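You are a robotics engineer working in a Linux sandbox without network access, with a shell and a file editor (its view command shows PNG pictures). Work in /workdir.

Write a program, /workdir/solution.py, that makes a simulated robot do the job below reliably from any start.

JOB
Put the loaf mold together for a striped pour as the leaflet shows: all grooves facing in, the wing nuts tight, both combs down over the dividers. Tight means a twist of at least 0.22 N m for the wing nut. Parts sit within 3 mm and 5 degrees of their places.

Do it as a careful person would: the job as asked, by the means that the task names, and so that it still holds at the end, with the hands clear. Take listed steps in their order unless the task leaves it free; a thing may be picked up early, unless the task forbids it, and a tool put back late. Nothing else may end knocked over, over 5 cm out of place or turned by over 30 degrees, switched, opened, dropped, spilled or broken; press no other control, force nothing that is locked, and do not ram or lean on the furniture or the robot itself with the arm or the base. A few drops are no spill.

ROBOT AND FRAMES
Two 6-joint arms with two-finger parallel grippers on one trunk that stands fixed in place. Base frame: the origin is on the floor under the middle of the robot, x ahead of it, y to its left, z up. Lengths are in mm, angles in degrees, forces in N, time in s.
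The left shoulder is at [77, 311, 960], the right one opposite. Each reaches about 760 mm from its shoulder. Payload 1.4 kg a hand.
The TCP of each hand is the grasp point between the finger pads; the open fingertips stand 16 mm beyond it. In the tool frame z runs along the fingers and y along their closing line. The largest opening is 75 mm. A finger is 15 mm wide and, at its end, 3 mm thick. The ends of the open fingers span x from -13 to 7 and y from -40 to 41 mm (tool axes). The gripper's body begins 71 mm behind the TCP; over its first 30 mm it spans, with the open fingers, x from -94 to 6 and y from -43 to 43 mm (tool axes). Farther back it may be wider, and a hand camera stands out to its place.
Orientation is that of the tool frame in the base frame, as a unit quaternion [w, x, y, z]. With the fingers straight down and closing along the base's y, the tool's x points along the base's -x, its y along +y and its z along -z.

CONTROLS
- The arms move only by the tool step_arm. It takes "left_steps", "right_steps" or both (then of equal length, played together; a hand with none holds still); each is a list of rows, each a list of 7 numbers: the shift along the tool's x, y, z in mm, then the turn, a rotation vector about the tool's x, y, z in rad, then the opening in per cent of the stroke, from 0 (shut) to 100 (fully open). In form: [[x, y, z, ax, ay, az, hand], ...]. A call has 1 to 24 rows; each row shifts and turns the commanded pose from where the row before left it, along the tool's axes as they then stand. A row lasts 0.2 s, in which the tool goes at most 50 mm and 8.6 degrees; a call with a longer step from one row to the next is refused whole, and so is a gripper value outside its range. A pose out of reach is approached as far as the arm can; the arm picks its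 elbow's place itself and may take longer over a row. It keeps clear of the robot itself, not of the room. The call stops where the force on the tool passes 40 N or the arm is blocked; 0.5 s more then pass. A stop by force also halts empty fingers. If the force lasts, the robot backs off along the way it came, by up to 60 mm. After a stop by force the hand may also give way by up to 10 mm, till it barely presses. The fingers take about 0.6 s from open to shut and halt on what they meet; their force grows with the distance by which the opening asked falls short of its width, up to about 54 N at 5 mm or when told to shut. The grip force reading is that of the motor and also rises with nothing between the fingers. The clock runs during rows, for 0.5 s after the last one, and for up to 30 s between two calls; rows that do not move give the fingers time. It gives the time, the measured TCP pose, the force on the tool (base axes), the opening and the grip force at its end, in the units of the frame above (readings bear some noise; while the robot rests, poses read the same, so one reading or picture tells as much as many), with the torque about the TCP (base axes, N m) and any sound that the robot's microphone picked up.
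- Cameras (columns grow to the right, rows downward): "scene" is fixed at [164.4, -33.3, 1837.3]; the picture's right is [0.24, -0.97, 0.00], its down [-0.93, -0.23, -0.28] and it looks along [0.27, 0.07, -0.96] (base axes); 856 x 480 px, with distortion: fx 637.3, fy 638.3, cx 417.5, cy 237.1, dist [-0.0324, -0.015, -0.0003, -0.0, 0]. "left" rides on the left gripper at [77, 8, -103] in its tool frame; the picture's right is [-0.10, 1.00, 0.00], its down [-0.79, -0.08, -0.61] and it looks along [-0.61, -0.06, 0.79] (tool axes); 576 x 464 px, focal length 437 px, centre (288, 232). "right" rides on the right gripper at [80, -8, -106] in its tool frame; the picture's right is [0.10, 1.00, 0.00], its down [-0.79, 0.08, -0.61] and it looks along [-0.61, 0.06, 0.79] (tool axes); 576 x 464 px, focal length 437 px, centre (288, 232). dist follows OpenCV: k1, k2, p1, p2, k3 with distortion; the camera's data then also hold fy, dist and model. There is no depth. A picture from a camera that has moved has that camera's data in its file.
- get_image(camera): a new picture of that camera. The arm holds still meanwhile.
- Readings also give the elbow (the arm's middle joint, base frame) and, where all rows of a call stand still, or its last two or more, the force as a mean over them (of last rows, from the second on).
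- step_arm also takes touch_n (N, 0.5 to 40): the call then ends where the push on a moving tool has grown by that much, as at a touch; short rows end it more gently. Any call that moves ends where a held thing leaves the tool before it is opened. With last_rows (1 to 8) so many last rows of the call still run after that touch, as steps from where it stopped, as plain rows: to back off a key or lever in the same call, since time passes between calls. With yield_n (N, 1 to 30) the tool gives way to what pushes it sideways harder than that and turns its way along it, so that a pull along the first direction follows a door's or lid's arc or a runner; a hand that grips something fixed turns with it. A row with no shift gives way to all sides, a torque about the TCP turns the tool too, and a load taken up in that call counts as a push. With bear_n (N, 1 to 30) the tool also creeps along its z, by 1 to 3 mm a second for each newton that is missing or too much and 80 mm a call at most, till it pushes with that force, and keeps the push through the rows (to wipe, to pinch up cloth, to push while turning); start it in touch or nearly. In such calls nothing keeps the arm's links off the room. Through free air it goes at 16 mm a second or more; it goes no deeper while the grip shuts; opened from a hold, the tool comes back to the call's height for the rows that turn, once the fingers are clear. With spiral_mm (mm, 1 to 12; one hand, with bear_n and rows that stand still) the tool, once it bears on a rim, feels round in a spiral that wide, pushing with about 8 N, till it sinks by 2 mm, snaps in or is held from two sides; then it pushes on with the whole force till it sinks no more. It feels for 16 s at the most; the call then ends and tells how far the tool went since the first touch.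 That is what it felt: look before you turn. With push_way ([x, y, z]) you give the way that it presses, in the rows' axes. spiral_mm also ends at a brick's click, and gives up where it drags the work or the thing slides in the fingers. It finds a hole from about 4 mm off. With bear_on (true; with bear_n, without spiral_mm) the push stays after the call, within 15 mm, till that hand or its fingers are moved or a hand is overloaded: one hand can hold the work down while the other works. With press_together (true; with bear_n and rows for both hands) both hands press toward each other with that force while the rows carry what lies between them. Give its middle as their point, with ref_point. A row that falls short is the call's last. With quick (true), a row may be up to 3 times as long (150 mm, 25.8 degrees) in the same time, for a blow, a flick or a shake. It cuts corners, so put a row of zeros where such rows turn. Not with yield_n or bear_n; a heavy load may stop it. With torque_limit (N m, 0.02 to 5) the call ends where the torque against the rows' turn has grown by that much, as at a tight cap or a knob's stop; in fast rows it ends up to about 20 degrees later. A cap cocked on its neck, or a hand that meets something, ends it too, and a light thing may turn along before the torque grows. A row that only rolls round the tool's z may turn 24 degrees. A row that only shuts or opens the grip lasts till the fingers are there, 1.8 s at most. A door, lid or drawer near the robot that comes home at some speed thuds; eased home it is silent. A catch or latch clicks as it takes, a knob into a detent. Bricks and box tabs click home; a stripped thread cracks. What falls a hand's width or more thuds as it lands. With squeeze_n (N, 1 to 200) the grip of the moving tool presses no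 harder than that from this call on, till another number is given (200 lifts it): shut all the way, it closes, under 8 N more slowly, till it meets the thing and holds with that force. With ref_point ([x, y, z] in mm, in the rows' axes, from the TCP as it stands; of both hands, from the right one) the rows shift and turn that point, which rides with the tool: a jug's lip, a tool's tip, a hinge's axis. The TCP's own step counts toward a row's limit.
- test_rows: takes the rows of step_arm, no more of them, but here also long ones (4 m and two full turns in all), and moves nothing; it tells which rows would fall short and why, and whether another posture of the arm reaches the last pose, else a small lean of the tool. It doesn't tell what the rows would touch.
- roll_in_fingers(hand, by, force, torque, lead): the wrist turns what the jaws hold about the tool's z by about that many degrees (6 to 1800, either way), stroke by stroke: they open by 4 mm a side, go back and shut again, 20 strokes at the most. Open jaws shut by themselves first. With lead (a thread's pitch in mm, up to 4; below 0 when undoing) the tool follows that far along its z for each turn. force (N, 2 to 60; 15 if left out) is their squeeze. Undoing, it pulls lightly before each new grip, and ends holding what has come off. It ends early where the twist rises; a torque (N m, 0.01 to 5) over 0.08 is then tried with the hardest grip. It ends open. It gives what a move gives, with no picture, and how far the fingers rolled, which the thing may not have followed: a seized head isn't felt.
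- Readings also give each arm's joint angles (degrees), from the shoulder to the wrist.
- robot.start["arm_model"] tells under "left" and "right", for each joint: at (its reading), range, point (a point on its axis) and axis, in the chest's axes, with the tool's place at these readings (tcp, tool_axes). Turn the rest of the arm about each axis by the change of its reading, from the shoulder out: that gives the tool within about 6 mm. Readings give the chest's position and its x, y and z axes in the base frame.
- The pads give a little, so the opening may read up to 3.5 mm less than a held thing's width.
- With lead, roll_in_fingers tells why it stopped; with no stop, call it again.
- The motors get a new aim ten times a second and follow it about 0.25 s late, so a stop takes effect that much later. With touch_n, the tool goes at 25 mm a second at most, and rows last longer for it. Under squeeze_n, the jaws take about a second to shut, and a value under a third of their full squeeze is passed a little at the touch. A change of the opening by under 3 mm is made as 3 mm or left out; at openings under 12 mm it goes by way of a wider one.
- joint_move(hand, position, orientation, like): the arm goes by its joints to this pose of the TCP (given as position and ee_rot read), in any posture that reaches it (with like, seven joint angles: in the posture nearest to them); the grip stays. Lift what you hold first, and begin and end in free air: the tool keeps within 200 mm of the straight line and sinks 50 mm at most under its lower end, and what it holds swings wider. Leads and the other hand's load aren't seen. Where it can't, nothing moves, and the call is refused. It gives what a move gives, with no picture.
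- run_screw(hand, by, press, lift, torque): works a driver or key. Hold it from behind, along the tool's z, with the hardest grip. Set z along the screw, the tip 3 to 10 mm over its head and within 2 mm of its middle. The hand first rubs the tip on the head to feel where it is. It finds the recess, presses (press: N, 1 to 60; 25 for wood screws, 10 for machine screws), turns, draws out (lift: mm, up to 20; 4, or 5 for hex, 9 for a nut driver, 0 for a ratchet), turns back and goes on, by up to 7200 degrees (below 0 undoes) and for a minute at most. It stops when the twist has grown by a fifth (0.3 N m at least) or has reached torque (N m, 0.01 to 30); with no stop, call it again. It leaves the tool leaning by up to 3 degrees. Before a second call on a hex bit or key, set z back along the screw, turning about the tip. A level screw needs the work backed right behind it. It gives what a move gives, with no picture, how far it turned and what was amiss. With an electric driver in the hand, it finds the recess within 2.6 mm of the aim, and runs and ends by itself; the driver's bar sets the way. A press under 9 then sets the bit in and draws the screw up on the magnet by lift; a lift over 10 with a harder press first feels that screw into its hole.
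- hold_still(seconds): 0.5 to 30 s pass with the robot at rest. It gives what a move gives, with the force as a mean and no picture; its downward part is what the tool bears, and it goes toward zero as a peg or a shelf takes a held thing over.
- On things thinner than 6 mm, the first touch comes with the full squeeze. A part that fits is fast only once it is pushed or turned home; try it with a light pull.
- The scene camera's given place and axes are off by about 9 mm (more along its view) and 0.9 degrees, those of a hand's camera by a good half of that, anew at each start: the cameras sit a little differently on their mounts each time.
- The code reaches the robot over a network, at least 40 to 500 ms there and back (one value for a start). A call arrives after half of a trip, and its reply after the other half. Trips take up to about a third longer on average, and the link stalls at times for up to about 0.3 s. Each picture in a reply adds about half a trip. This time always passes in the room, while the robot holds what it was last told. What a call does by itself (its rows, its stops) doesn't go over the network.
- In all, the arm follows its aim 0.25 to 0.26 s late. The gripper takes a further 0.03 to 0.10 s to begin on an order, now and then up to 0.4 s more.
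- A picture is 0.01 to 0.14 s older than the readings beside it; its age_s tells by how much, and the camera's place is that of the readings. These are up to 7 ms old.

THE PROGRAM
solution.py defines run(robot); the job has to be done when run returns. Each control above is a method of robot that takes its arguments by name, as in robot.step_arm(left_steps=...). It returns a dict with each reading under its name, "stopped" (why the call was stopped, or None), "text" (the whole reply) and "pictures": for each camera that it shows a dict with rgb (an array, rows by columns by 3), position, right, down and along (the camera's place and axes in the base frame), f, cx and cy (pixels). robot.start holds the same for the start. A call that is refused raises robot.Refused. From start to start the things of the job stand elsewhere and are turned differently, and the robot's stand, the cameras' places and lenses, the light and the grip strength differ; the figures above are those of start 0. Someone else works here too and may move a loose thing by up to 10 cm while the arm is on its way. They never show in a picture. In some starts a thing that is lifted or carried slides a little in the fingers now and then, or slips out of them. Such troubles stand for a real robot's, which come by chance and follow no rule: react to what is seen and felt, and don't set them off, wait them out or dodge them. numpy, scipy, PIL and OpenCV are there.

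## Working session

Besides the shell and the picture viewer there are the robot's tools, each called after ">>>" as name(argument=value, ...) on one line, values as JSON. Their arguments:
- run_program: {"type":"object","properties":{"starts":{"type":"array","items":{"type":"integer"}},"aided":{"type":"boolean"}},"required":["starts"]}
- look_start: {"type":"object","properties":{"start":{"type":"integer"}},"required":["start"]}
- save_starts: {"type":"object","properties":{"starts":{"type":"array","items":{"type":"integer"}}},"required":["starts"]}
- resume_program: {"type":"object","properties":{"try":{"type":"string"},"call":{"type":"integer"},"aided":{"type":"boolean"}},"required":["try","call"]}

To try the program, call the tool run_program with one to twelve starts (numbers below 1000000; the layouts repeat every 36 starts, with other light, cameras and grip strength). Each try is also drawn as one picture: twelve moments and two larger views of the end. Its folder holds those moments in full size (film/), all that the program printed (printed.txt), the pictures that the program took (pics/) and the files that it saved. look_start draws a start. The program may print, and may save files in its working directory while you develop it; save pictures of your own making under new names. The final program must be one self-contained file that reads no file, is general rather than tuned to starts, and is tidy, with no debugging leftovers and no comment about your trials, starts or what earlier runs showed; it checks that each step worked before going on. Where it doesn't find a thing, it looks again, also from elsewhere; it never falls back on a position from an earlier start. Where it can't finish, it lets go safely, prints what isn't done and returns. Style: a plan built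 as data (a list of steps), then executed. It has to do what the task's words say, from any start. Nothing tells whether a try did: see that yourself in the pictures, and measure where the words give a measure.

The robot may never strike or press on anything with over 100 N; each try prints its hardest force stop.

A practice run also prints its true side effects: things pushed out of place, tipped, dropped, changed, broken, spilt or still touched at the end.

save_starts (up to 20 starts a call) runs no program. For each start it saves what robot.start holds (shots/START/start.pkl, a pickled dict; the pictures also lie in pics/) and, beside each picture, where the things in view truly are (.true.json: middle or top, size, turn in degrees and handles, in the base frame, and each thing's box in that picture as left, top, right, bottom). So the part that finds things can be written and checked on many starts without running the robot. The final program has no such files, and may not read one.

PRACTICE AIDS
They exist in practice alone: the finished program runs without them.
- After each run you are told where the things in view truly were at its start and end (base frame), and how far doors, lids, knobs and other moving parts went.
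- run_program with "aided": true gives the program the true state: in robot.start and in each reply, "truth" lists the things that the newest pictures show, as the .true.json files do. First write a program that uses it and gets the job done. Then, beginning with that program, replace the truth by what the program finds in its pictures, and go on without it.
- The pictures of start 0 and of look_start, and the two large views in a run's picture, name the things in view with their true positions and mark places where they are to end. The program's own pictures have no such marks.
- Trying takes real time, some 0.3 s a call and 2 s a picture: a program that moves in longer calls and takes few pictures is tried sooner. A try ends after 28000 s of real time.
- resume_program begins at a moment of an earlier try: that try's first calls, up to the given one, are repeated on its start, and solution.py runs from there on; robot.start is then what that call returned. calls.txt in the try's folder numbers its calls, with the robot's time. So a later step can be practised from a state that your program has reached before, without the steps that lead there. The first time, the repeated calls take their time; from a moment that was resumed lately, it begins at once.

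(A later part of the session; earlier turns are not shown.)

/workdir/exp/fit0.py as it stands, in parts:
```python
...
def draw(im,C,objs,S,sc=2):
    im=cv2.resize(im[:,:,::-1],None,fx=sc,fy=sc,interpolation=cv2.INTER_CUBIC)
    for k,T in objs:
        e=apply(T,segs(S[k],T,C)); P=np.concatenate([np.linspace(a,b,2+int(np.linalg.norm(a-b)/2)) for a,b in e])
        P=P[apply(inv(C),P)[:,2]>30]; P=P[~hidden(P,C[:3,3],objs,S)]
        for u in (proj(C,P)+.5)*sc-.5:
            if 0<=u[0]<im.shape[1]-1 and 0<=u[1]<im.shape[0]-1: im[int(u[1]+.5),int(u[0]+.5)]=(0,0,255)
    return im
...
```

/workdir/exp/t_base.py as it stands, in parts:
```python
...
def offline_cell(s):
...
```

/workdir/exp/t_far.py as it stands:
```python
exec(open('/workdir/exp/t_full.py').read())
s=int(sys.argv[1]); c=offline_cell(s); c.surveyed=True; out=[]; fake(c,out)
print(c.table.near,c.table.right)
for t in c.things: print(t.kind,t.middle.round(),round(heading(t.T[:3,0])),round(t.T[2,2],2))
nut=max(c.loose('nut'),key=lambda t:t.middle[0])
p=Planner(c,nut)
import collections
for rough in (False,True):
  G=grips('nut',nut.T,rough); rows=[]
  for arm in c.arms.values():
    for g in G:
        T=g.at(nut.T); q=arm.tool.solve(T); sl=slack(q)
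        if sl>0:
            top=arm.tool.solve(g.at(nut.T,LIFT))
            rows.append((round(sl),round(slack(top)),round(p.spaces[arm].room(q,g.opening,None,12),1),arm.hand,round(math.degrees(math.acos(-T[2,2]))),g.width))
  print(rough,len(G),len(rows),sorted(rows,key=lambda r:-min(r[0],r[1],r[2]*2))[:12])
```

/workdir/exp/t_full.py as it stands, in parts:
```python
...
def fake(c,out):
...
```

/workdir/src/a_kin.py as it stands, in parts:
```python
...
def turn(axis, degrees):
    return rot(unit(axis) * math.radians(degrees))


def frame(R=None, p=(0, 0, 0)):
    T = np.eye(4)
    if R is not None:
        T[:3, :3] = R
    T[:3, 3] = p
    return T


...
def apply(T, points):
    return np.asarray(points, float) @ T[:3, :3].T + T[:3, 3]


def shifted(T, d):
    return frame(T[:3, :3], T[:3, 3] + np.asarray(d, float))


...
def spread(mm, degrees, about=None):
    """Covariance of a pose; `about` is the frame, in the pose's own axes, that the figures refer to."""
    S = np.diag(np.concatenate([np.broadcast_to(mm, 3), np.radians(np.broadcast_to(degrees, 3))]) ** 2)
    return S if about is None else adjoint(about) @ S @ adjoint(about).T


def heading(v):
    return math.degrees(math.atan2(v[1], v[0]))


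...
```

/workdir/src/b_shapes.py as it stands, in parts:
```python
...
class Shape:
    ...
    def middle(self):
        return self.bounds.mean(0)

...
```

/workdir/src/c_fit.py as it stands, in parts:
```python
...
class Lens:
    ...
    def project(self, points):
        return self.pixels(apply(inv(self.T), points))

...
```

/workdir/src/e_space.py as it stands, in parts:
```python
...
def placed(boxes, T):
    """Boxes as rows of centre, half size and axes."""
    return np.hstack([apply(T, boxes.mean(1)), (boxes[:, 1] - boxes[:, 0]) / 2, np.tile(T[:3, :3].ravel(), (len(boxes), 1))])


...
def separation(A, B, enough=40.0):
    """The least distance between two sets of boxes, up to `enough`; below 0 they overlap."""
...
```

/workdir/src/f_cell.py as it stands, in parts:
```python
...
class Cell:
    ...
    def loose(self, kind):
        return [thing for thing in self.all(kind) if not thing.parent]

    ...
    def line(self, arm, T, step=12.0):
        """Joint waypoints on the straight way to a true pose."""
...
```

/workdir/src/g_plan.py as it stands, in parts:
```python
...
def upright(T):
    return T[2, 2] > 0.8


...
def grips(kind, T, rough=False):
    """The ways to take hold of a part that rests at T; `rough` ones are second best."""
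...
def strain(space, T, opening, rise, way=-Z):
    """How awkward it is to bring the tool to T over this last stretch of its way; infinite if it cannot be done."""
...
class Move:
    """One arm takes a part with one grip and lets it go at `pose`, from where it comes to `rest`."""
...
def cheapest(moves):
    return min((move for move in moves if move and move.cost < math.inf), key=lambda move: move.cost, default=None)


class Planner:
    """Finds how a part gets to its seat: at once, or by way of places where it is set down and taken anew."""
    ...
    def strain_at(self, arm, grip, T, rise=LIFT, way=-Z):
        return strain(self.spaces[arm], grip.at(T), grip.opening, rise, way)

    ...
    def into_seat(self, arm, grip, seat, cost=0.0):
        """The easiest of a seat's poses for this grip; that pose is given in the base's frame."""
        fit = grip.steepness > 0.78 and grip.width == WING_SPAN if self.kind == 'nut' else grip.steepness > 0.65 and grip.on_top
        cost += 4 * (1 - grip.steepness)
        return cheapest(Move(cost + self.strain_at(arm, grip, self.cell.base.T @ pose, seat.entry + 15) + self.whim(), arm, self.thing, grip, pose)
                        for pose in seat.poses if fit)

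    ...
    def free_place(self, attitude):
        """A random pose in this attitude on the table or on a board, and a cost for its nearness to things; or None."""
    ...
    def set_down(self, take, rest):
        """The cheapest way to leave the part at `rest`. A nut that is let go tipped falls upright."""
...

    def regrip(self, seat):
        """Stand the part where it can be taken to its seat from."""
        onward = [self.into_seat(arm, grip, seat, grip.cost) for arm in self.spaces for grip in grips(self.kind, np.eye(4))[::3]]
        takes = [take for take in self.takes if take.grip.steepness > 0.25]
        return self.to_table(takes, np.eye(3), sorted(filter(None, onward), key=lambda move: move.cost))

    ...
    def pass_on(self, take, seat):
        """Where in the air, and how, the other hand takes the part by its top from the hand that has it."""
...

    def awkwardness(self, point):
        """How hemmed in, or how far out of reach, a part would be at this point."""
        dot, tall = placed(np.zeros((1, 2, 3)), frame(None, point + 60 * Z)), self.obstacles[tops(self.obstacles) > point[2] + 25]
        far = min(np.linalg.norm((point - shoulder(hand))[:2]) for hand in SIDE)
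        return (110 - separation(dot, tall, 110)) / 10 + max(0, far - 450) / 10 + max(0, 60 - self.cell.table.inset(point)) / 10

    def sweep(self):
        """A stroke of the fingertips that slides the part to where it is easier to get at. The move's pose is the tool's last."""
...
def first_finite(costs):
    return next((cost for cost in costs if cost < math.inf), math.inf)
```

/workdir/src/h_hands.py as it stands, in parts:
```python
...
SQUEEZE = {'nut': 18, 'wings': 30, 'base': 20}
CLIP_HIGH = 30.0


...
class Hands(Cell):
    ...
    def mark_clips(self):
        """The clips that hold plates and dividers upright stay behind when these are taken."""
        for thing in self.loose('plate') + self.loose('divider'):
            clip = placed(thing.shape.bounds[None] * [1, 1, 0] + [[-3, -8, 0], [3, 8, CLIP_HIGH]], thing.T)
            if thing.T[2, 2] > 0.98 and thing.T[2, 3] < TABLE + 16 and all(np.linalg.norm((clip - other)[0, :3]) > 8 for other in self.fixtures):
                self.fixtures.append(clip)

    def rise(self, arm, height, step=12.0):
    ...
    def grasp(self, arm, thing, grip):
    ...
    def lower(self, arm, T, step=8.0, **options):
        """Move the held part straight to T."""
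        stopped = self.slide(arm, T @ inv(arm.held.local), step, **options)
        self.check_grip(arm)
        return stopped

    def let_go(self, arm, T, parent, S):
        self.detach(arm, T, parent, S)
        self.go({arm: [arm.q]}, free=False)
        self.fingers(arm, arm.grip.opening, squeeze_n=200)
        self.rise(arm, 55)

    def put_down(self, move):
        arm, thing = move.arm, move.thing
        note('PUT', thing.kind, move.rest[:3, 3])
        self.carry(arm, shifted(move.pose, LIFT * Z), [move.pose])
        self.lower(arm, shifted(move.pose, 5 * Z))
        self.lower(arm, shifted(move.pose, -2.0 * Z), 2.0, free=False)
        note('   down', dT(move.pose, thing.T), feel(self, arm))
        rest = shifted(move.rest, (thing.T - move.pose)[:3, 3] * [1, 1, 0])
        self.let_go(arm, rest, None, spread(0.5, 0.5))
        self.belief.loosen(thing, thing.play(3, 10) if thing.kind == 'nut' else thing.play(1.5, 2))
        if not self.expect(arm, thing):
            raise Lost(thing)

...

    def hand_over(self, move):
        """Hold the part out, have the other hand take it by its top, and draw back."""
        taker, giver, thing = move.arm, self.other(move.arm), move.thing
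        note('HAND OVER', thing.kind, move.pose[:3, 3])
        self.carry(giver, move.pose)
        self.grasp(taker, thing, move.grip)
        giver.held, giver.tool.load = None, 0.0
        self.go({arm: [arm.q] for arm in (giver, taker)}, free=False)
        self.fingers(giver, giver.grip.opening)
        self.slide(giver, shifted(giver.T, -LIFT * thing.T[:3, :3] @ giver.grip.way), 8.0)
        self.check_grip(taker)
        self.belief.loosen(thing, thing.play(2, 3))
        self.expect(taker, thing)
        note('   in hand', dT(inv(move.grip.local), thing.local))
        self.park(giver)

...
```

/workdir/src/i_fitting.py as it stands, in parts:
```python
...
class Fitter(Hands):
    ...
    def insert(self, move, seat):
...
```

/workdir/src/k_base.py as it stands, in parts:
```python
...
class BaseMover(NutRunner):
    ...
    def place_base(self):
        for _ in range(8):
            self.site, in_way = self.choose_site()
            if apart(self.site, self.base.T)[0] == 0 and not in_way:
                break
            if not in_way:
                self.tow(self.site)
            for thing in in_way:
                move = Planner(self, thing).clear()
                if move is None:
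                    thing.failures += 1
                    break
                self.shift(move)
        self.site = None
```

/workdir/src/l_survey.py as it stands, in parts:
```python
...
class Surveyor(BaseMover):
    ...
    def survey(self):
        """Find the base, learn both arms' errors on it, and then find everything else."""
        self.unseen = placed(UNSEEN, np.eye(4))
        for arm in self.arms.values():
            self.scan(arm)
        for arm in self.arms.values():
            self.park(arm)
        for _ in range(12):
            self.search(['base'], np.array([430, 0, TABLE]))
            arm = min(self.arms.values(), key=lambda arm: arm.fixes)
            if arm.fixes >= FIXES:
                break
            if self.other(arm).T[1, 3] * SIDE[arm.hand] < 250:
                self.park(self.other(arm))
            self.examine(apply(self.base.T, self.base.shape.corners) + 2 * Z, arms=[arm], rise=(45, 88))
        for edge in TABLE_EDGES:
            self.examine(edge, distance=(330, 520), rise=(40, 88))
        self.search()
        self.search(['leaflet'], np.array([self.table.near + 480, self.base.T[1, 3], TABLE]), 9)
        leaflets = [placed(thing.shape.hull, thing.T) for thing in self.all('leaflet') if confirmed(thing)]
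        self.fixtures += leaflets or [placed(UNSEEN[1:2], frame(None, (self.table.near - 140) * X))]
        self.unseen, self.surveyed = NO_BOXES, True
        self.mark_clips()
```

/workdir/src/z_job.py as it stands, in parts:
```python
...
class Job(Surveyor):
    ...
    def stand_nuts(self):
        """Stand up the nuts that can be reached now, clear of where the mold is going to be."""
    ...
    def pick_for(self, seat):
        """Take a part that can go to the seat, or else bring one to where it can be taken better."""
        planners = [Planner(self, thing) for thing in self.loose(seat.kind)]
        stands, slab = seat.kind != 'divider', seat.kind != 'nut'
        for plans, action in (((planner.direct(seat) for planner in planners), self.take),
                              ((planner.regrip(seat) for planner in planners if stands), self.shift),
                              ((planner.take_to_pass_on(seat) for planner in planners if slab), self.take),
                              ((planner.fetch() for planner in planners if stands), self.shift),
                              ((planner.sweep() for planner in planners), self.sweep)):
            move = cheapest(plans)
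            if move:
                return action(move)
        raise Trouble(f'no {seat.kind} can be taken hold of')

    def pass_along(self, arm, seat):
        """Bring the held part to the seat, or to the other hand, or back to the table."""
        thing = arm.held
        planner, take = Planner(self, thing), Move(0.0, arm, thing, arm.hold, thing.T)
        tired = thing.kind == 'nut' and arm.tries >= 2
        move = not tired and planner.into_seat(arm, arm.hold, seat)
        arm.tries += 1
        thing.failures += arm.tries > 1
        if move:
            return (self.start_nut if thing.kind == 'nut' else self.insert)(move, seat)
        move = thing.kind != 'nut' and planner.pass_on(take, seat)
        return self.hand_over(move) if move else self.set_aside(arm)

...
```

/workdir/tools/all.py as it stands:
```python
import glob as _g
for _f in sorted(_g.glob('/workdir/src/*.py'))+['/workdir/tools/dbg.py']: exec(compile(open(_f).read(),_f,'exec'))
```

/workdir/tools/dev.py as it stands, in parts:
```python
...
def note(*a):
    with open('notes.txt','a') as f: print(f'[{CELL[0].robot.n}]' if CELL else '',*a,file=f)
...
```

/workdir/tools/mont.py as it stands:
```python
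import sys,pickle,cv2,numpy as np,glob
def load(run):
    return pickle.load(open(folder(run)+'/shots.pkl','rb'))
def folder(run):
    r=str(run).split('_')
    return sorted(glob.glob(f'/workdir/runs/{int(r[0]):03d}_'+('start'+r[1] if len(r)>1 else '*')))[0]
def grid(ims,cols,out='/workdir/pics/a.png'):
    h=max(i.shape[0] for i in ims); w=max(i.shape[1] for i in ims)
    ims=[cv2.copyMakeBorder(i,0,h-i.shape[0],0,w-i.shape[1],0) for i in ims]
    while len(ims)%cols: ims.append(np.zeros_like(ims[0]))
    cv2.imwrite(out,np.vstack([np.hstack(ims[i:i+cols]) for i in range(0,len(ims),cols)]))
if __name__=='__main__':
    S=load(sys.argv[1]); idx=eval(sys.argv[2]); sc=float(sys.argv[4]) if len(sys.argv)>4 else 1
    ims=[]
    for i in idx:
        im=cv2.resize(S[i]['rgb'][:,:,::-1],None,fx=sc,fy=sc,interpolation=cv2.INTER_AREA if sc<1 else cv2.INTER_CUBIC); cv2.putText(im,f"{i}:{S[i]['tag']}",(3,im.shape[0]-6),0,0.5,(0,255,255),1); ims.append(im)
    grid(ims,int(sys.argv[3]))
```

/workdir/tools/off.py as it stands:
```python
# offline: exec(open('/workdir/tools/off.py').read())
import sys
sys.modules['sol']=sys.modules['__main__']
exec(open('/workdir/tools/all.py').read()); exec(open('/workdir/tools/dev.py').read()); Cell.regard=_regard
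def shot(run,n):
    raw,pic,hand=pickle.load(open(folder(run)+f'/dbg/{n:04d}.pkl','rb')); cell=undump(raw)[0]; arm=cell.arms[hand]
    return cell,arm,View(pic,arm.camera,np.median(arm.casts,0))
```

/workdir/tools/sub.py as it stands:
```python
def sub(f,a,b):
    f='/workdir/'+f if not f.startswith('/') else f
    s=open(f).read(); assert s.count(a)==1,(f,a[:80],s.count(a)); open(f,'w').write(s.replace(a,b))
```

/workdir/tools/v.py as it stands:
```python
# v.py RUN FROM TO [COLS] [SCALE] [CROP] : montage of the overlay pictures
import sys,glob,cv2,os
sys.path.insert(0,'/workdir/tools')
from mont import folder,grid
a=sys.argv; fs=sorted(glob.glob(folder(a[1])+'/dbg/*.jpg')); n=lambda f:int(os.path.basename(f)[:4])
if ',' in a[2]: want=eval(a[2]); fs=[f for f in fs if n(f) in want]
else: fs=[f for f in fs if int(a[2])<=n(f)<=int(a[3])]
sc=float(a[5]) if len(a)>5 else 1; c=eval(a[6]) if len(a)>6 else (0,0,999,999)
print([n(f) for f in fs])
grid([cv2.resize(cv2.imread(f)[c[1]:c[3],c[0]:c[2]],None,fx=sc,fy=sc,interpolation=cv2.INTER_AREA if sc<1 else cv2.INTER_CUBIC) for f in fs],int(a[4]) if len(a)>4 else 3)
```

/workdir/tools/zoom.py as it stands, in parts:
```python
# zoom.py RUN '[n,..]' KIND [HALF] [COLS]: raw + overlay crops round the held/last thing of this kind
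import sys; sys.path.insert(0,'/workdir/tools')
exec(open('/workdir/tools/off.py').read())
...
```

View /workdir/pics/a.png

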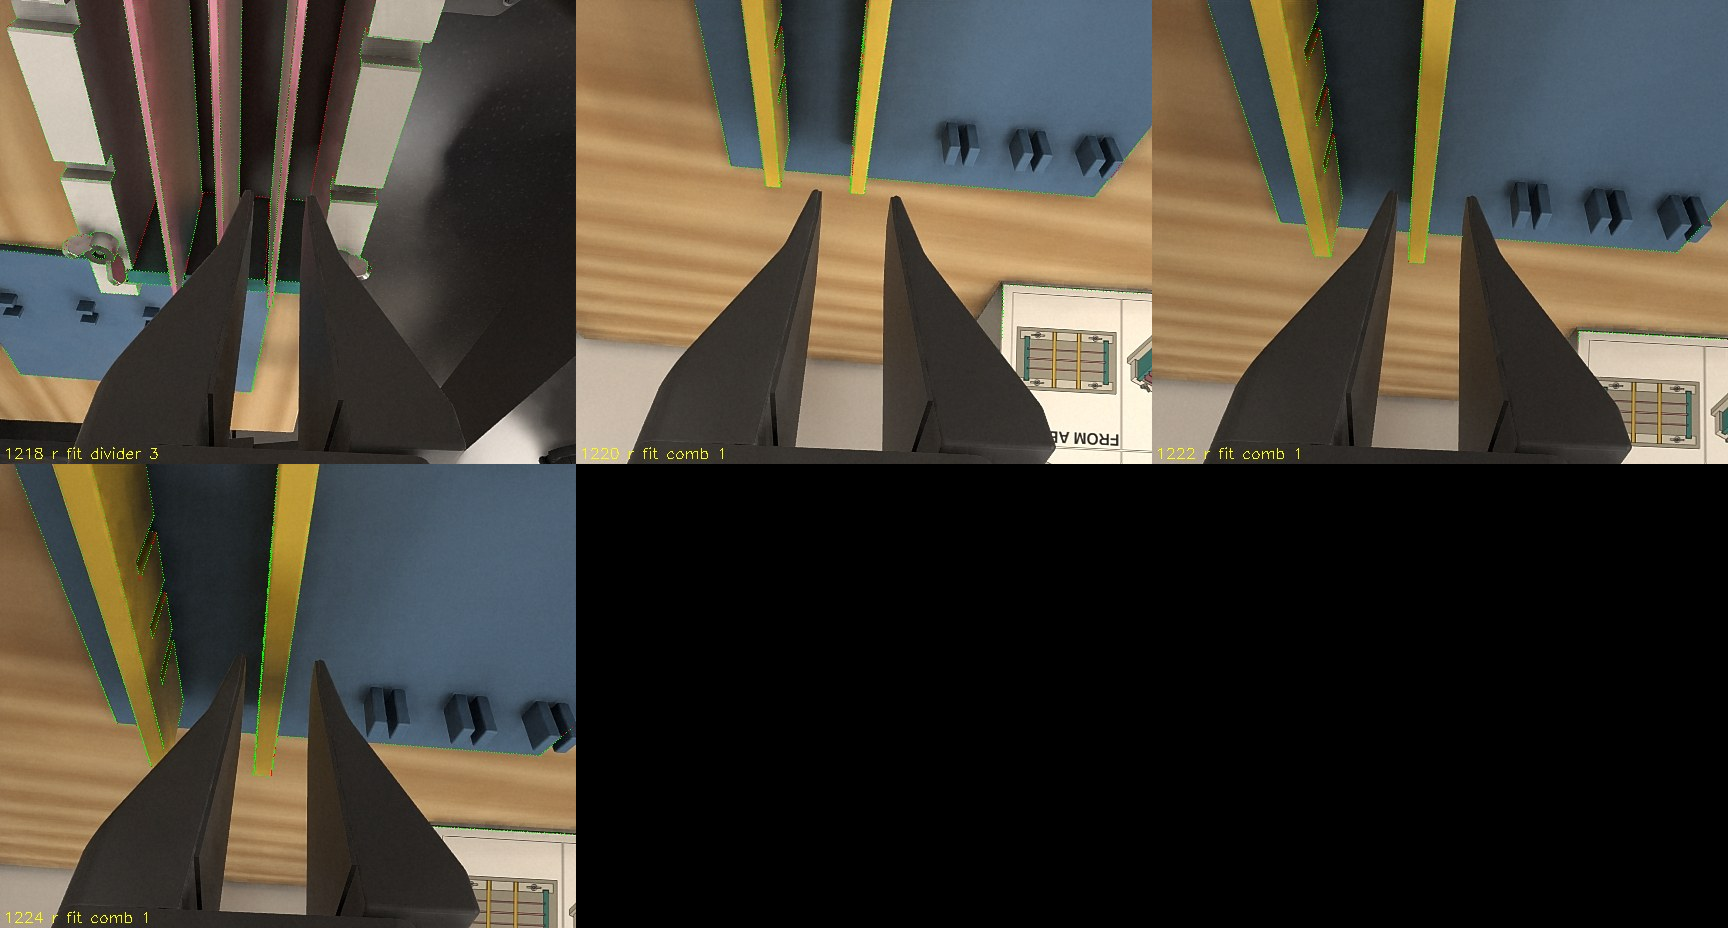

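```bash
cd /workdir; cat tools/sub.py; grep -n "class Thing" -A32 src/d_belief.py; cat > /tmp/p.py <<'E'
import sys; sys.path.insert(0,'/workdir/tools')
from sub import sub
sub('g_plan','''    def regrip(self, seat):
        """Stand the part where it can be taken to its seat from."""
        onward = [self.into_seat(arm, grip, seat, grip.cost) for arm in self.spaces for grip in grips(self.kind, np.eye(4))[::3]]
        takes = [take for take in self.takes if take.grip.steepness > 0.25]
''','''    def regrip(self, seat, takes=None):
        """Stand the part where it can be taken to its seat from."""
        onward = [self.into_seat(arm, grip, seat, grip.cost) for arm in self.spaces for grip in grips(self.kind, np.eye(4))[::3]]
        takes = [take for take in takes or self.takes if take.grip.steepness > 0.25]
''')
sub('g_plan','''    def awkwardness(self, point):''','''    def draw_back(self, point):
        """Slide the standing part along its length, away from a point, until only one of its clips holds it."""
        T, own = self.thing.T, self.thing.shape.hull + [[0, -4, 6], [0, 4, 0]]
        way = T[:3, 0] * np.sign((T[:3, 3] - point) @ T[:3, 0])
        others = np.vstack([placed(thing.shape.hull, thing.T) for thing in self.cell.things if thing is not self.thing])
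        for stroke in (85, 70, 55, 40):
            rest = shifted(T, stroke * way)
            if separation(placed(own, rest), others) > 0:
                move = cheapest(Move(take.cost + self.strain_at(take.arm, take.grip, rest), take.arm, self.thing, take.grip, rest, rest)
                                for take in self.takes)
                if move:
                    return move
        return None

    def awkwardness(self, point):''')
sub('h_hands','''    def hand_over(self, move):''','''    def draw(self, move):
        """Slide a standing part along without lifting it out of its clips."""
        arm, thing = move.arm, move.thing
        note('DRAW', thing.kind, thing.middle, move.rest[:3, 3])
        stroke, thing.drawn = (move.rest - thing.T)[:3, 3], True
        self.grasp(arm, thing, move.grip)
        start = thing.T
        self.lower(arm, shifted(start, stroke + 1.5 * Z), 6.0, free=False)
        self.lower(arm, shifted(start, stroke - 2 * Z), 2.0, free=False)
        self.leave(arm, move.rest)

    def hand_over(self, move):''')
sub('h_hands','''        rest = shifted(move.rest, (thing.T - move.pose)[:3, 3] * [1, 1, 0])
        self.let_go(arm, rest, None, spread(0.5, 0.5))
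''','''        self.leave(arm, move.rest, move.pose)

    def leave(self, arm, rest, pose):
        """Let go of a part that was to come down at `pose`, and see that it has come to rest."""
        thing = arm.held
        self.let_go(arm, shifted(rest, (thing.T - pose)[:3, 3] * [1, 1, 0]), None, spread(0.5, 0.5))
''')
sub('h_hands','self.leave(arm, move.rest)\n','self.leave(arm, move.rest, move.pose)\n')
sub('z_job','''                              ((planner.sweep() for planner in planners), self.sweep)):''','''                              ((planner.sweep() for planner in planners), self.sweep),
                              ((self.make_room(planner.thing) for planner in planners), self.draw)):''')
sub('z_job','''    def pass_along(self, arm, seat):''','''    def make_room(self, thing):
        """A move that draws back the nearest of the tall parts beside this one."""
        spot = placed(np.zeros((1, 2, 3)), frame(None, thing.middle))
        gaps = {other: separation(spot, placed(other.shape.hull, other.T), 150) for kind in ('divider', 'plate', 'wall', 'comb')
                for other in self.loose(kind) if other is not thing and upright(other.T) and not other.drawn}
        return next(filter(None, (Planner(self, other).draw_back(thing.middle) for other in sorted(gaps, key=gaps.get) if gaps[other] < 150)), None)

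    def pass_along(self, arm, seat):''')
sub('z_job','''        move = thing.kind != 'nut' and planner.pass_on(take, seat)
''','''        move = thing.kind != 'divider' and take.grip.on_top and planner.regrip(seat, [take])
        if move:
            return self.put_down(move)
        move = thing.kind != 'nut' and planner.pass_on(take, seat)
''')
sub('z_job','for _ in range(8):\n            if self.occupant','for _ in range(12):\n            if self.occupant')
E
python /tmp/p.py
```

```text
def sub(f,a,b):
    f='/workdir/'+f if not f.startswith('/') else f
    s=open(f).read(); assert s.count(a)==1,(f,a[:80],s.count(a)); open(f,'w').write(s.replace(a,b))
5:class Thing:
6-    """A part, a board or a camera, placed in the world or on a parent."""
7-
8-    size = 6
9-
10-    def __init__(self, kind, local, parent=None):
11-        self.kind, self.shape, self.local, self.parent = kind, SHAPES.get(kind), local, parent
12-        self.sightings = self.misses = self.failures = self.votes = 0
13-        self.seat, self.nominal, self.ends = None, None, np.zeros(2)
14-
15-    @property
16-    def T(self):
17-        return self.local if self.parent is None else self.parent.T @ self.local
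18-
19-    @property
20-    def middle(self):
21-        return apply(self.T, self.shape.middle)
22-
23-    @property
24-    def held(self):
25-        return isinstance(self.parent, Tool)
26-
27-    def nudge(self, x):
28-        self.local = self.local @ untwist(x)
29-
30-    def play(self, mm, degrees):
31-        """Covariance of a slip between the pads, or of a shift on what the thing stands on."""
32-        if self.held:
33-            firm = 0.6 if self.kind == 'nut' else 0.08
34-            return spread(mm * np.array([1, 0.1, 1]), degrees * np.array([firm, 1, firm]), inv(self.local) @ frame(None, 5 * Z))
35-        if self.kind == 'nut' and self.T[2, 2] < 0.8:
36-            return spread(mm * np.array([1, 0.2, 1]), degrees * np.array([1, 1, 1.5]), frame(None, 5 * Z))
37-        return spread(mm * np.array([1, 1, 0.05]), degrees * np.array([0.05, 0.05, 1]), frame(self.T[:3, :3].T, self.shape.middle))Traceback (most recent call last):
  File "/tmp/p.py", line 3, in <module>
    sub('g_plan','''    def regrip(self, seat):
    ~~~^^^^^^^^^^^^^^^^^^^^^^^^^^^^^^^^^^^^^^^^
            """Stand the part where it can be taken to its seat from."""
            ^^^^^^^^^^^^^^^^^^^^^^^^^^^^^^^^^^^^^^^^^^^^^^^^^^^^^^^^^^^^
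    ...<5 lines>...
            takes = [take for take in takes or self.takes if take.grip.steepness > 0.25]
            ^^^^^^^^^^^^^^^^^^^^^^^^^^^^^^^^^^^^^^^^^^^^^^^^^^^^^^^^^^^^^^^^^^^^^^^^^^^^
    ''')
    ^^^^
  File "/workdir/tools/sub.py", line 3, in sub
    s=open(f).read(); assert s.count(a)==1,(f,a[:80],s.count(a)); open(f,'w').write(s.replace(a,b))
      ~~~~^^^
FileNotFoundError: [Errno 2] No such file or directory: '/workdir/g_plan'
```

```bash
cd /workdir; sed -i "s|    f='/workdir/'+f if not f.startswith('/') else f|    f=f'/workdir/src/{f}.py' if '.' not in f else '/workdir/'+f if not f.startswith('/') else f|" tools/sub.py; python /tmp/p.py && python - <<'E'
import sys; sys.path.insert(0,'/workdir/tools')
from sub import sub
sub('d_belief','self.seat, self.nominal, self.ends = None, None, np.zeros(2)','self.seat, self.nominal, self.ends, self.drawn = None, None, np.zeros(2), False')
sub('exp/t_full.py','''    c.tow=''','''    def draw(m): out.append(f'DRAW{m.thing.kind[0]}{(m.rest-m.thing.T)[:2,3].round()}'); m.thing.local=m.rest; m.thing.drawn=True
    c.draw=draw
    c.tow=''')
E
(timeout 500 python exp/t_full.py '[0,13]' > /tmp/a.txt 2>&1 &) ; timeout 500 python exp/t_full.py '[33,4,20]'; sleep 10; cat /tmp/a.txt
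```

```text
33 [400.  10.] 2 nr14(11)> nr7(11)> nr24(15)> nr20(13)> nr36(14)> | | | wl24(5)! wl42(7)H(7)! pl32(5)! pl28(10)> pl4(4)! nr4(4)! nr16(4)! nr20(5)! DRAWd[-85.   1.] DRAWd[-85.   1.] SWEEP[ 657. -116.][-63.  31.]r31(23) nr31(21)> nr28(16)> nr32(6)! dr16(4)! dr20(6)! dr20(6)! cr20(6)! cr20(6)! 30s
4 [390.  33.] 3 nr29(18)> nr12(12)> nr21(12)> nr7(13)> nr28(13)> nr24(13)> nr44(14)> nr36(14)> | | | wl20(4)! wl49(6)H(8)! pl24(4)! pl28(10)> pl4(4)! nr4(4)! nr20(5)! nr4(4)! nr24(9)! dr24(4)! dr24(6)! dr24(6)! cr20(6)! cr24(6)! 21s
20 [360. -30.] 0 nr20(14)> nr0(14)> nr16(12)> nr32(14)> | | | wl20(5)! wl12(3)! pl36(6)! pl4(8)> pl8(3)! nr4(4)! nl12(4)! nr0(4)! SWEEP[ 223. -322.][ -1. -73.]r18(12) nr24(15)> nr24(16)> nr8(5)! dr12(3)! dr12(5)! dr8(5)! cr12(5)! cr16(5)! 16s
0 [360. 111.] 1 nr14(12)> nr0(11)> nr14(11)> nr36(14)> nr24(13)> nr24(13)> | | | wl12(4)! wl16(4)! pl12(3)! pl20(9)> pl4(3)! nr8(5)! nr28(6)! nr16(4)! DRAWd[-85.   0.] DRAWd[-85.   0.] DRAWc[-85.   0.] DRAWd[-85.   0.] DRAWc[-85.   0.] FAIL no nut can be taken hold of [array([ 642., -183.,  748.])] dr28(5)! dr32(6)! dr24(6)! cr20(6)! cr32(7)! 26s
Traceback (most recent call last):
  File "/workdir/exp/t_full.py", line 23, in <module>
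    try: c.fit(seat)
         ~~~~~^^^^^^
  File "/workdir/src/z_job.py", line 28, in fit
    self.pass_along(holder, seat)
    ~~~~~~~~~~~~~~~^^^^^^^^^^^^^^
  File "/workdir/src/z_job.py", line 69, in pass_along
    return self.hand_over(move) if move else self.set_aside(arm)
                                             ~~~~~~~~~~~~~~^^^^^
  File "/workdir/src/z_job.py", line 75, in set_aside
    attitudes = [np.eye(3)] * (thing.kind != 'divider' and take.grip.steepness > 0.25) + [turn(X, 90), turn(X, -90)]
                ~~~~~~~~~~~~^~~~~~~~~~~~~~~~~~~~~~~~~~~~~~~~~~~~~~~~~~~~~~~~~~~~~~~~~~
TypeError: can't multiply sequence by non-int of type 'numpy.bool'
```

```bash
cd /workdir; python - <<'E'
import sys; sys.path.insert(0,'/workdir/tools')
from sub import sub
sub('z_job','''        attitudes = [np.eye(3)] * (thing.kind != 'divider' and take.grip.steepness > 0.25) + [turn(X, 90), turn(X, -90)]
''','''        stands = thing.kind != 'divider' and take.grip.steepness > 0.25
        attitudes = [np.eye(3), turn(X, 90), turn(X, -90)][0 if stands else 1:]
''')
sub('exp/t_far.py','nut=max(','''for d in c.all('divider')+c.all('comb'): d.local=shifted(d.local,-85*X)
nut=max(''')
E
python exp/t_far.py 0 | tail -2; python exp/t_full.py '[13]'; python tools/v.py 28_39 '1224,' 0 1 3 '(330,170,576,300)'
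```

```text
False 46 5 [(20, 19, -13.2, 'right', 40, 35.0), (16, 15, -14.0, 'right', 36, 35.0), (12, 11, -14.0, 'right', 32, 35.0), (5, 3, -14.0, 'right', 28, 35.0), (23, 23, -16.7, 'right', 44, 35.0)]
True 476 87 [(1, -2, -1.0, 'right', 42, 11.5), (8, 6, -1.1, 'right', 30, 11.5), (4, 3, -1.3, 'right', 28, 11.5), (9, 8, -1.4, 'right', 49, 11.5), (4, 4, -1.4, 'right', 35, 11.5), (2, 2, -2.1, 'right', 17, 11.5), (1, 1, -2.3, 'right', 12, 11.5), (15, 14, -3.1, 'right', 31, 11.5), (6, 5, -3.1, 'right', 30, 11.5), (10, 8, -3.2, 'right', 24, 11.5), (13, 12, -3.6, 'right', 36, 11.5), (4, 4, -4.0, 'right', 23, 11.5)]
13 [370. -11.] 0 nr16(12)> nr35(15)> nr32(13)> nr24(14)> | | | wl35(2)H(24)H(21)H(25)H(21)H(25)H(21)> wr8(6)! wl21(5)> wl0(3)H(16)! pl4(9)> pl8(3)! pl32(5)! nr8(4)! nr4(4)! nr24(5)! ? dr16(4)! dr16(5)! dr16(5)! cr16(5)! cr16(5)! 40s
[1224]
```

```bash
cd /workdir; cat > exp/t_clip.py <<'E'
exec(open('/workdir/tools/off.py').read())
ims=[]
for n,kind in ((1224,'divider'),(1218,'divider')):
    c,view=shot('28_39',n)[:2]
    c0=shot('28_39',int(sorted(glob.glob(folder('28_39')+'/dbg/*.pkl'))[40][-8:-4]))[0]
    im=cv2.resize(view.rgb[...,::-1].copy() if hasattr(view,'rgb') else np.uint8(view.smooth[...,::-1]),None,fx=3,fy=3,interpolation=cv2.INTER_CUBIC)
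    for t in c0.all(kind):
        for s in BOTH:
            x0,x1,h,w=eval(sys.argv[1])
            P=np.array([[s*x,y,z] for x in (x0,x1) for y in (-w,w) for z in (0,h)],float)
            uv=(view.project(apply(t.T,P))+.5)*3
            for i in range(8):
                for b in (1,2,4):
                    if not i&b and np.abs(uv).max()<5000: cv2.line(im,tuple(uv[i].astype(int)),tuple(uv[i|b].astype(int)),(0,255,255),1)
    ims.append(im[420:800,1000:1728] if n==1224 else im[800:1180,0:728])
grid(ims,2)
E
grep -n "def shot" -A8 tools/off.py; python exp/t_clip.py '(72,88,20,8)'
```

```text
5:def shot(run,n):
6-    raw,pic,hand=pickle.load(open(folder(run)+f'/dbg/{n:04d}.pkl','rb')); cell=undump(raw)[0]; arm=cell.arms[hand]
7-    return cell,arm,View(pic,arm.camera,np.median(arm.casts,0))Traceback (most recent call last):
  File "/workdir/exp/t_clip.py", line 6, in <module>
    im=cv2.resize(view.rgb[...,::-1].copy() if hasattr(view,'rgb') else np.uint8(view.smooth[...,::-1]),None,fx=3,fy=3,interpolation=cv2.INTER_CUBIC)
                                                                                 ^^^^^^^^^^^
AttributeError: 'Arm' object has no attribute 'smooth'
```

View /workdir/pics/a.png

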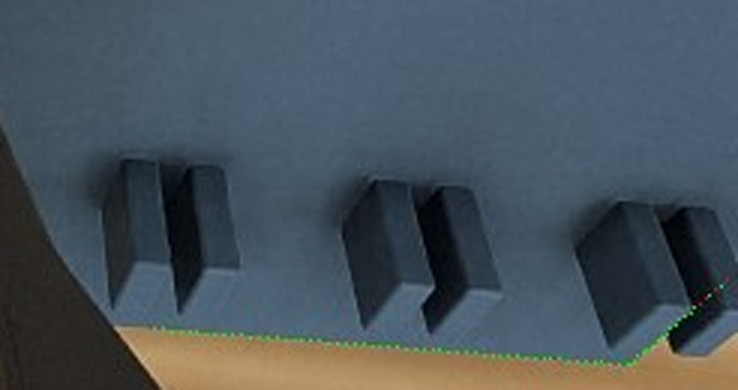

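```bash
cd /workdir; sed -i 's/c,view=shot(.28_39.,n)\[:2\]/c,_,view=shot("28_39",n)/' exp/t_clip.py; python exp/t_clip.py '(62,78,14,8)'
```

```text
(no output)
```

View /workdir/pics/a.png

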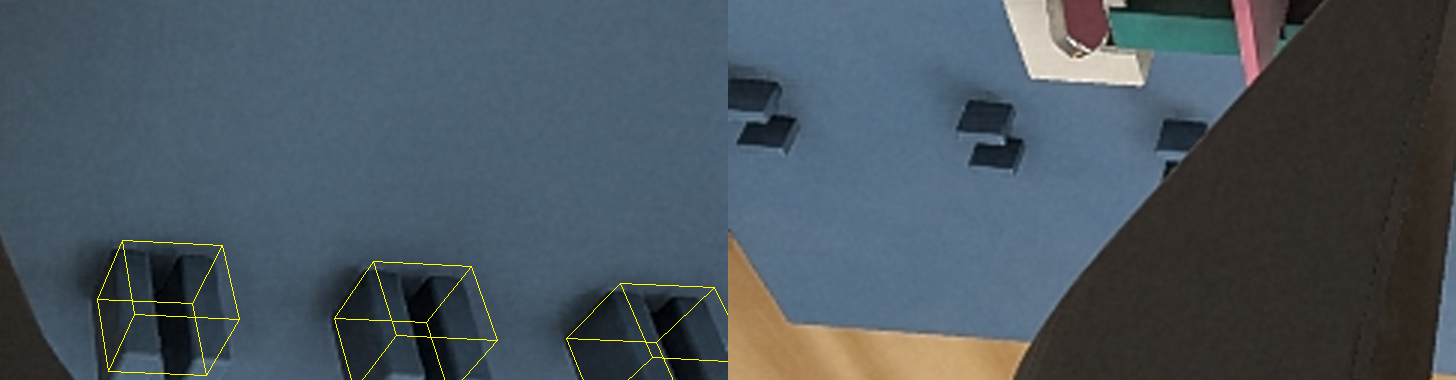

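```bash
cd /workdir; sed -i 's/im\[420:800,1000:1728\]/im[620:960,1000:1728]/; s/im\[800:1180,0:728\]/im[800:1140,0:728]/' exp/t_clip.py; python exp/t_clip.py '(70,90,20,7)'
```

```text
(no output)
```

View /workdir/pics/a.png

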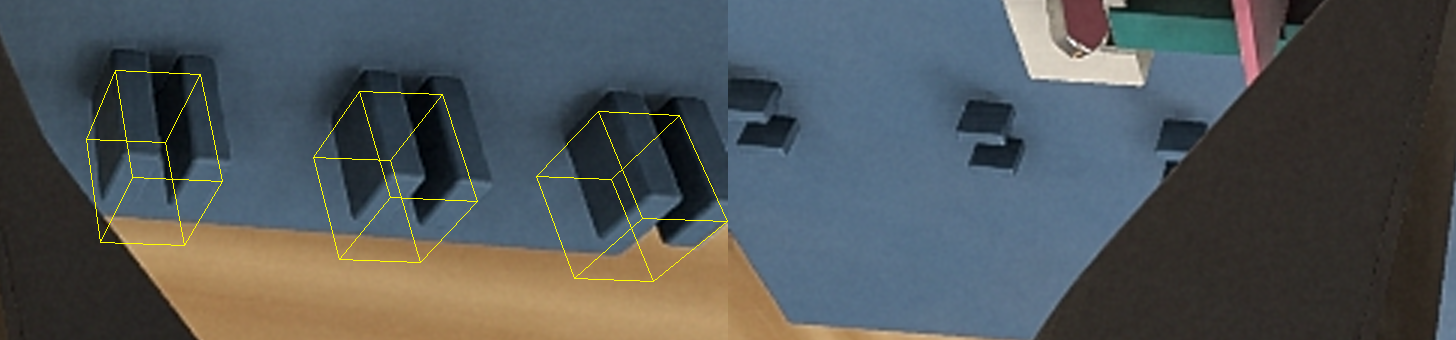

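```bash
cd /workdir; python - <<'E'
import sys; sys.path.insert(0,'/workdir/tools')
from sub import sub
sub('h_hands','CLIP_HIGH = 30.0\n','CLIP = np.array([[-13, -7, 0], [13, 7, 18]])\n')
sub('h_hands','''            clip = placed(thing.shape.bounds[None] * [1, 1, 0] + [[-3, -8, 0], [3, 8, CLIP_HIGH]], thing.T)
            if thing.T[2, 2] > 0.98 and thing.T[2, 3] < TABLE + 16 and all(np.linalg.norm((clip - other)[0, :3]) > 8 for other in self.fixtures):
                self.fixtures.append(clip)
''','''            bounds = thing.shape.bounds
            if thing.T[2, 2] > 0.98 and thing.T[2, 3] < TABLE + 16 and not thing.drawn:
                clips = placed(np.array([CLIP + bounds * Y + 0.7 * end * X for end in bounds[:, 0]]), thing.T)
                if all(np.linalg.norm(clips[:, :3].mean(0) - other[:, :3].mean(0)) > 8 for other in self.fixtures):
                    self.fixtures.append(clips)
''')
sub('g_plan','for stroke in (85, 70, 55, 40):','for stroke in (74, 60, 45):')
sub('exp/t_far.py','-85*X','-74*X')
E
python exp/t_far.py 0 | tail -2; python exp/t_full.py '[0]'
```

```text
False 46 5 [(23, 23, -12.2, 'right', 44, 35.0), (20, 19, -13.2, 'right', 40, 35.0), (16, 15, -14.4, 'right', 36, 35.0), (12, 11, -15.8, 'right', 32, 35.0), (5, 3, -17.3, 'right', 28, 35.0)]
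True 476 87 [(20, 19, 8.4, 'right', 50, 11.5), (17, 16, 9.9, 'right', 43, 11.5), (20, 19, 8.0, 'right', 34, 11.5), (23, 22, 7.9, 'right', 40, 11.5), (25, 25, 7.8, 'right', 46, 11.5), (27, 26, 7.0, 'right', 52, 11.5), (15, 14, 8.1, 'right', 29, 11.5), (15, 14, 6.3, 'right', 31, 11.5), (24, 23, 6.2, 'right', 36, 11.5), (20, 19, 6.2, 'right', 33, 11.5), (27, 27, 6.1, 'right', 40, 11.5), (13, 12, 9.9, 'right', 36, 11.5)]
0 [360. 111.] 1 nr14(12)> nr0(11)> nr14(11)> nr36(14)> nr24(13)> nr24(13)> | | | wl12(4)! wl16(4)! pl12(3)! pl20(9)> pl4(3)! nr8(5)! nr28(6)! nr16(4)! DRAWd[-74.   0.] DRAWd[-74.   0.] nr36(15)> nr7(11)> nr28(15)> nl4(4)! dr28(5)! dr32(6)! dr24(6)! cr20(6)! cr32(7)! 24s
```

```bash
cd /workdir; (timeout 570 python exp/t_full.py '[1,2,3,5,6,7,8,9,10,11,12,14,15,16,17,18]' > /tmp/a.txt 2>&1 &) ; timeout 570 python exp/t_full.py '[19,21,22,23,24,25,26,27,28,29,30,31,32,34,35]' >/tmp/b.txt 2>&1; sleep 25; cat /tmp/a.txt /tmp/b.txt | sed 's/([0-9]*)//g; s/n[lr][0-9]*>/n>/g; s/n[lr][0-9]*!/n!/g'
```

```text
1 [370. -63.] 0 n> n> n> n> n> | | n> n> | wl44> wr20! wl24! pl4! pl20> pr0! n! n! n! n! dr12! dr4! dr8! cr16! cr16! 17s
2 [360. 140.] 0 n> n> n> n> n> | | | wl4! wl8! pl4> pl4! pl12! n! n! n> n! ? dl20! dr28! dl28! cr40! cr24! 13s
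3 [370.  -4.] 0 n> n> n> n> n> n> | | | wl12! wl20! pl4> pl8! pl28! n! n! n! n! dr12! dr12! dr16! cr16! cr16! 12s
5 [370. 144.] 0 n> n> n> n> n> n> | | | wl12! wl12! pl8> pl4! pl20! n! n! n> n! n! dr32! dr32! dr36! cr16> cl16! cr28! 19s
6 [380. 165.] 1 n> n> n> n> n> n> | | | wl4! wl12! pl4! pl4! n! n> n! n! n! dl28! dl36! dl40! cr28! cr36! 18s
7 [360. -10.] 0 n> n> n> n> n> n> n> n> | | | wl12! wl20! pl4> pl8! pl28! n! n! n! n! dr12! dr8! dr12! cr16! cr16! 16s
8 [370.  -4.] 0 n> n> n> n> n> n> | | | wl12! wl16! pl4> pl8! pl28! n! n! n! FAIL no nut can be taken hold of [array([244., 103., 750.])] dr12! dr8! dr16! cr16! cr16! 19s
9 [350. 116.] 0 n> n> n> n> n> n> n> | | | wl8> wl12! wl8! pl4> pl8! pl12! n! n! n! n! dr24! dr24! dr28! cr32! cr20! 19s
10 [360.  31.] 0 n> n> n> n> n> | | | wl12! wl12! pl4> pl8! pl20! n! n! n! n! dr16! dr16! dr20! cr20! cr16! 11s
11 [390. 142.] 1 n> n> n> n> n> n> | | | wl4! wl24! pl8> pl4! pl24! n! n! n> n! n! dr36! dr32! dr40! cr24> cl16! cr28! 15s
12 [360.  40.] 0 n> n> n> n> n> n> n> | | | wl12! wl12! pl4> pl4! pl16! n! n! n! n! dr16! dr16! dr20! cr20! cr16! 14s
14 [400. -10.] 2 n> n> n> n> n> | | | wl16! wl28! pl8> pl8! pl36! n! n! n! n! dr20! dr20! dr24! cr20! cr20! 14s
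15 [400.  -8.] 2 n> n> n> n> n> n> n> | | | wl28! wl28! pl8> pl8! pl36! n! n! n! n! dr20! dr20! dr24! cr20! cr20! 13s
16 [360.  34.] 0 n> n> n> n> n> | | | wl20> wl4! wl7! pl4> pl8! pl20! n! n! n! n! dr16! dr12! dr16! cr20! cr16! 15s
17 [360. -20.] 0 n> n> n> n> n> n> n> | | | wl12! wl20! pl4> pl4! pl32! n! n! n! n! dr12! dr8! dr12! cr16! cr12! 18s
18 [360. -30.] 0 n> n> n> n> n> n> n> | | | wl16! wl20! pl4> pl8! pl36! n! n! n! n! dr16! dr8! dr16! cr16! cr16! 14s
19 [360.  30.] 0 n> n> n> n> n> n> | | | wl12! wl16! pl4> pl4! pl20! n! n! n! n! dr16! dr16! dr20! cr20! cr16! 12s
21 [390. 122.] 3 n> n> n> n> n> | | | wl16! wl32> wl8! pl12! pl28> pl4! n! n! n! n> n! dr32! dr36! dr32! cr28! cr40! 12s
22 [350. -18.] 0 n> n> n> n> n> n> n> | | | wl16! wl12! pl28! pl4> pl8! n! n! n! n! dr12! dr16! dr8! cr16! cr16! 16s
23 [390. 122.] 3 n> n> n> n> n> n> n> | | | wl36> wr32! wl32! pl8> pl8! pl24! n! n! n> n! n! dr32! dr32! dr36! cr40! cr24! 17s
24 [370. 145.] 0 n> n> n> n> n> | | | wl8! wl12! pl4> pl8! pl12! n! n! n> n! SWEEP[225. 111.][ 11. -39.]r14 n> n! dl20! dr32! dl28! cr8> cl24! cr28! 23s
25 [360. -12.] 0 n> n> n> n> n> n> | | | wl16! wl8! pl28! pl4> pl4! n! n! n! n! dr12! dr12! dr8! cr12! cr16! 15s
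26 [400.  10.] 2 n> n> n> n> | | | wl24! wl20! pl28! pl28> pl4! n! n! n! n! dr20! dr24! dr20! cr20! cr24! 8s
27 [360.  36.] 0 n> n> n> n> n> n> | | | wl12! wl8! pl16! pl12> pl4! n! n! n! ? dr16! dr16! dr12! cr16! cr20! 11s
28 [370. -26.] 0 n> n> n> n> n> | | | wl12! wl20> wl12! pl4> pl8! pl40! n! n! n! n! dr16! dr16! dr16! cr16! cr16! 12s
29 [360.  12.] 0 n> n> n> n> n> n> n> | | | wl4> wl4! wl16! pl4> pl4! pl24! n! n! n! n! dr12! dr8! dr16! cr16! cr16! 17s
30 [360.  31.] 0 n> n> n> | | | wl12! wl12! pl8> pl4! pl16! n! n! DRAWd[74.  0.] DRAWd[74.  0.] n> n> n! ? dr12! dr12! dr20! cr16! cr16! 24s
31 [360.  64.] 1 n> n> n> n> n> n> | | | wl12! wl20> wl8! pl4> pl8! pl20! n! n! n! ? dr20! dr20! dr24! cr24! cr16! 15s
32 [350. -42.] 0 n> n> n> n> n> n> | | | wl8> wr20! wl20! pl4> pl4! pl36! n! n! n! n! dr12! dr8! dr8! cr16! cr16! 15s
34 [350. 121.] 0 n> n> n> n> n> n> n> | wr16> | | wr20! wl12! pl4> pl4! pl12! n! n! n! n! dr28! dr24! dr32! cr36! cr20! 16s
35 [400.  15.] 3 n> n> n> n> n> n> n> n> | | | wl36! wl35HHHHHH> wl4! pl28! pl28> pl8! n! n! n! n! dr20! dr24! dr24! cr20! cr24! 24s
```

```bash
cd /workdir; cat > exp/t_w.py <<'E'
exec(open('/workdir/exp/t_full.py').read())
s=int(sys.argv[1]); c=offline_cell(s); c.surveyed=True; out=[]; fake(c,out)
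c.stand_nuts(); c.place_base(); c.stand_nuts()
print(c.table.near,c.table.right)
if len(sys.argv)>2: c.fit(WALL_SEATS[0])
for t in c.things: print(t.kind,t.middle.round(),round(heading(t.T[:3,0])),round(t.T[2,2],2),end='; ')
seat=WALL_SEATS[len(sys.argv)>2]
for w in c.loose('wall'):
    p=Planner(c,w); onward = [p.into_seat(arm, grip, seat, grip.cost) for arm in p.spaces for grip in grips('wall', np.eye(4))]
    G=lambda m:(m.arm.hand[0],round(math.degrees(math.asin(m.grip.local[0,2]))),int(m.grip.local[1,1]),round(m.cost))
    print('\nonward',[G(m) for m in onward if m]); print('takes',[G(m) for m in p.takes])
    onward=sorted(filter(None,onward[::3]),key=lambda m:m.cost)
    n=[0,0,0]; t0=time.time()
    for _ in range(1500):
        r=p.free_place(np.eye(3))
        if not r: continue
        n[0]+=1
        if first_finite(m.cost+strain(p.later[m.arm],r[0]@m.grip.local,m.grip.opening,LIFT) for m in onward)==math.inf: continue
        n[1]+=1; n[2]+=any(p.set_down(t,r[0]) for t in p.takes)
    print(n,time.time()-t0)
E
python exp/t_w.py 35 1 & python exp/t_w.py 13 > /tmp/a.txt; wait; cat /tmp/a.txt
```

```text
330 -590
base [400.  15. 789.] 89 1.0; wall [461.  14. 796.] -91 1.0; plate [594. 299. 783.] -176 1.0; wall [525. 368. 783.] 4 1.0; plate [464. 291. 783.] -176 1.0; divider [ 556. -163.  790.] 0 1.0; divider [ 556. -203.  790.] 0 1.0; divider [ 556. -243.  790.] 0 1.0; comb [ 571. -300.  767.] 0 1.0; comb [ 571. -345.  767.] 0 1.0; nut [ 384. -464.  750.] 116 1.0; nut [ 427. -343.  758.] 144 1.0; nut [ 460. -482.  750.] -21 1.0; nut [ 383. -507.  750.] -6 1.0; board [527. 340. 744.] 4 1.0; board [ 527. -250.  744.] 4 1.0; 
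onward [('l', -44, 0, 4), ('l', -40, 0, 4), ('l', -36, 0, 3), ('l', -32, 0, 3), ('l', -28, 0, 3), ('l', -24, 0, 2), ('l', -20, 0, 2), ('l', -16, 0, 2), ('l', -12, 0, 2), ('l', -8, 0, 2), ('l', -4, 0, 2), ('l', 0, 0, 2), ('l', 4, 0, 3), ('l', 8, 0, 4), ('r', 44, 0, 4), ('r', 40, 0, 4), ('r', 36, 0, 3), ('r', 32, 0, 3), ('r', 28, 0, 3), ('r', 24, 0, 2), ('r', 20, 0, 2), ('r', 16, 0, 2), ('r', 12, 0, 2), ('r', 8, 0, 2), ('r', 4, 0, 2), ('r', 0, 0, 3), ('r', -4, 0, 4)]
takes [('l', 16, 0, 2), ('l', 20, 0, 2), ('l', 12, 0, 2), ('l', 24, 0, 2), ('l', 8, 0, 2), ('l', 28, 0, 2), ('l', 32, 0, 2), ('l', 4, 0, 3), ('l', 36, 0, 3), ('l', 40, 0, 3), ('l', 44, 0, 3), ('l', 0, 0, 4)]
[33, 14, 0] 0.26666712760925293
280 -640
base [370. -11. 789.] -89 1.0; wall [459. 467. 751.] -179 0.0; plate [547. 255. 783.] -176 1.0; wall [477. 324. 783.] 4 1.0; plate [418. 246. 783.] -176 1.0; divider [ 513. -222.  790.] -1 1.0; divider [ 512. -262.  790.] -1 1.0; divider [ 511. -302.  790.] -1 1.0; comb [ 524. -359.  767.] -1 1.0; comb [ 523. -404.  767.] -1 1.0; nut [ 375. -415.  758.] 16 1.0; nut [ 338. -460.  750.] 124 1.0; nut [ 441. -495.  750.] 52 1.0; board [ 485. -318.  744.] -1 1.0; board [479. 296. 744.] 4 1.0; 
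onward [('l', -44, 0, 4), ('l', -40, 0, 4), ('l', -36, 0, 3), ('l', -32, 0, 3), ('l', -28, 0, 3), ('l', -24, 0, 2), ('l', -20, 0, 2), ('l', -16, 0, 2), ('l', -12, 0, 2), ('l', -8, 0, 2), ('l', -4, 0, 2), ('l', 0, 0, 2), ('l', 4, 0, 3), ('l', 8, 0, 4), ('r', 44, 0, 4), ('r', 40, 0, 4), ('r', 36, 0, 3), ('r', 32, 0, 3), ('r', 28, 0, 3), ('r', 24, 0, 2), ('r', 20, 0, 2), ('r', 16, 0, 2), ('r', 12, 0, 2), ('r', 8, 0, 2), ('r', 4, 0, 2), ('r', 0, 0, 2), ('r', -4, 0, 2), ('r', -8, 0, 3), ('r', -12, 0, 5)]
takes []
[58, 28, 0] 0.2814004421234131

onward [('l', -44, 0, 4), ('l', -40, 0, 4), ('l', -36, 0, 3), ('l', -32, 0, 3), ('l', -28, 0, 3), ('l', -24, 0, 2), ('l', -20, 0, 2), ('l', -16, 0, 2), ('l', -12, 0, 2), ('l', -8, 0, 2), ('l', -4, 0, 2), ('l', 0, 0, 2), ('l', 4, 0, 3), ('l', 8, 0, 4), ('r', 44, 0, 4), ('r', 40, 0, 4), ('r', 36, 0, 3), ('r', 32, 0, 3), ('r', 28, 0, 3), ('r', 24, 0, 2), ('r', 20, 0, 2), ('r', 16, 0, 2), ('r', 12, 0, 2), ('r', 8, 0, 2), ('r', 4, 0, 2), ('r', 0, 0, 2), ('r', -4, 0, 2), ('r', -8, 0, 3), ('r', -12, 0, 5)]
takes [('l', 8, 0, 2), ('l', 12, 0, 2), ('l', 4, 0, 2), ('l', 16, 0, 2), ('l', 20, 0, 2), ('l', 0, 0, 2), ('l', 24, 0, 2), ('l', -4, 0, 2), ('l', 28, 0, 2), ('l', 32, 0, 2), ('l', 36, 0, 2), ('l', 40, 0, 3), ('l', -8, 0, 3), ('l', 44, 0, 3)]
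[35, 14, 2] 0.28859543800354004
```

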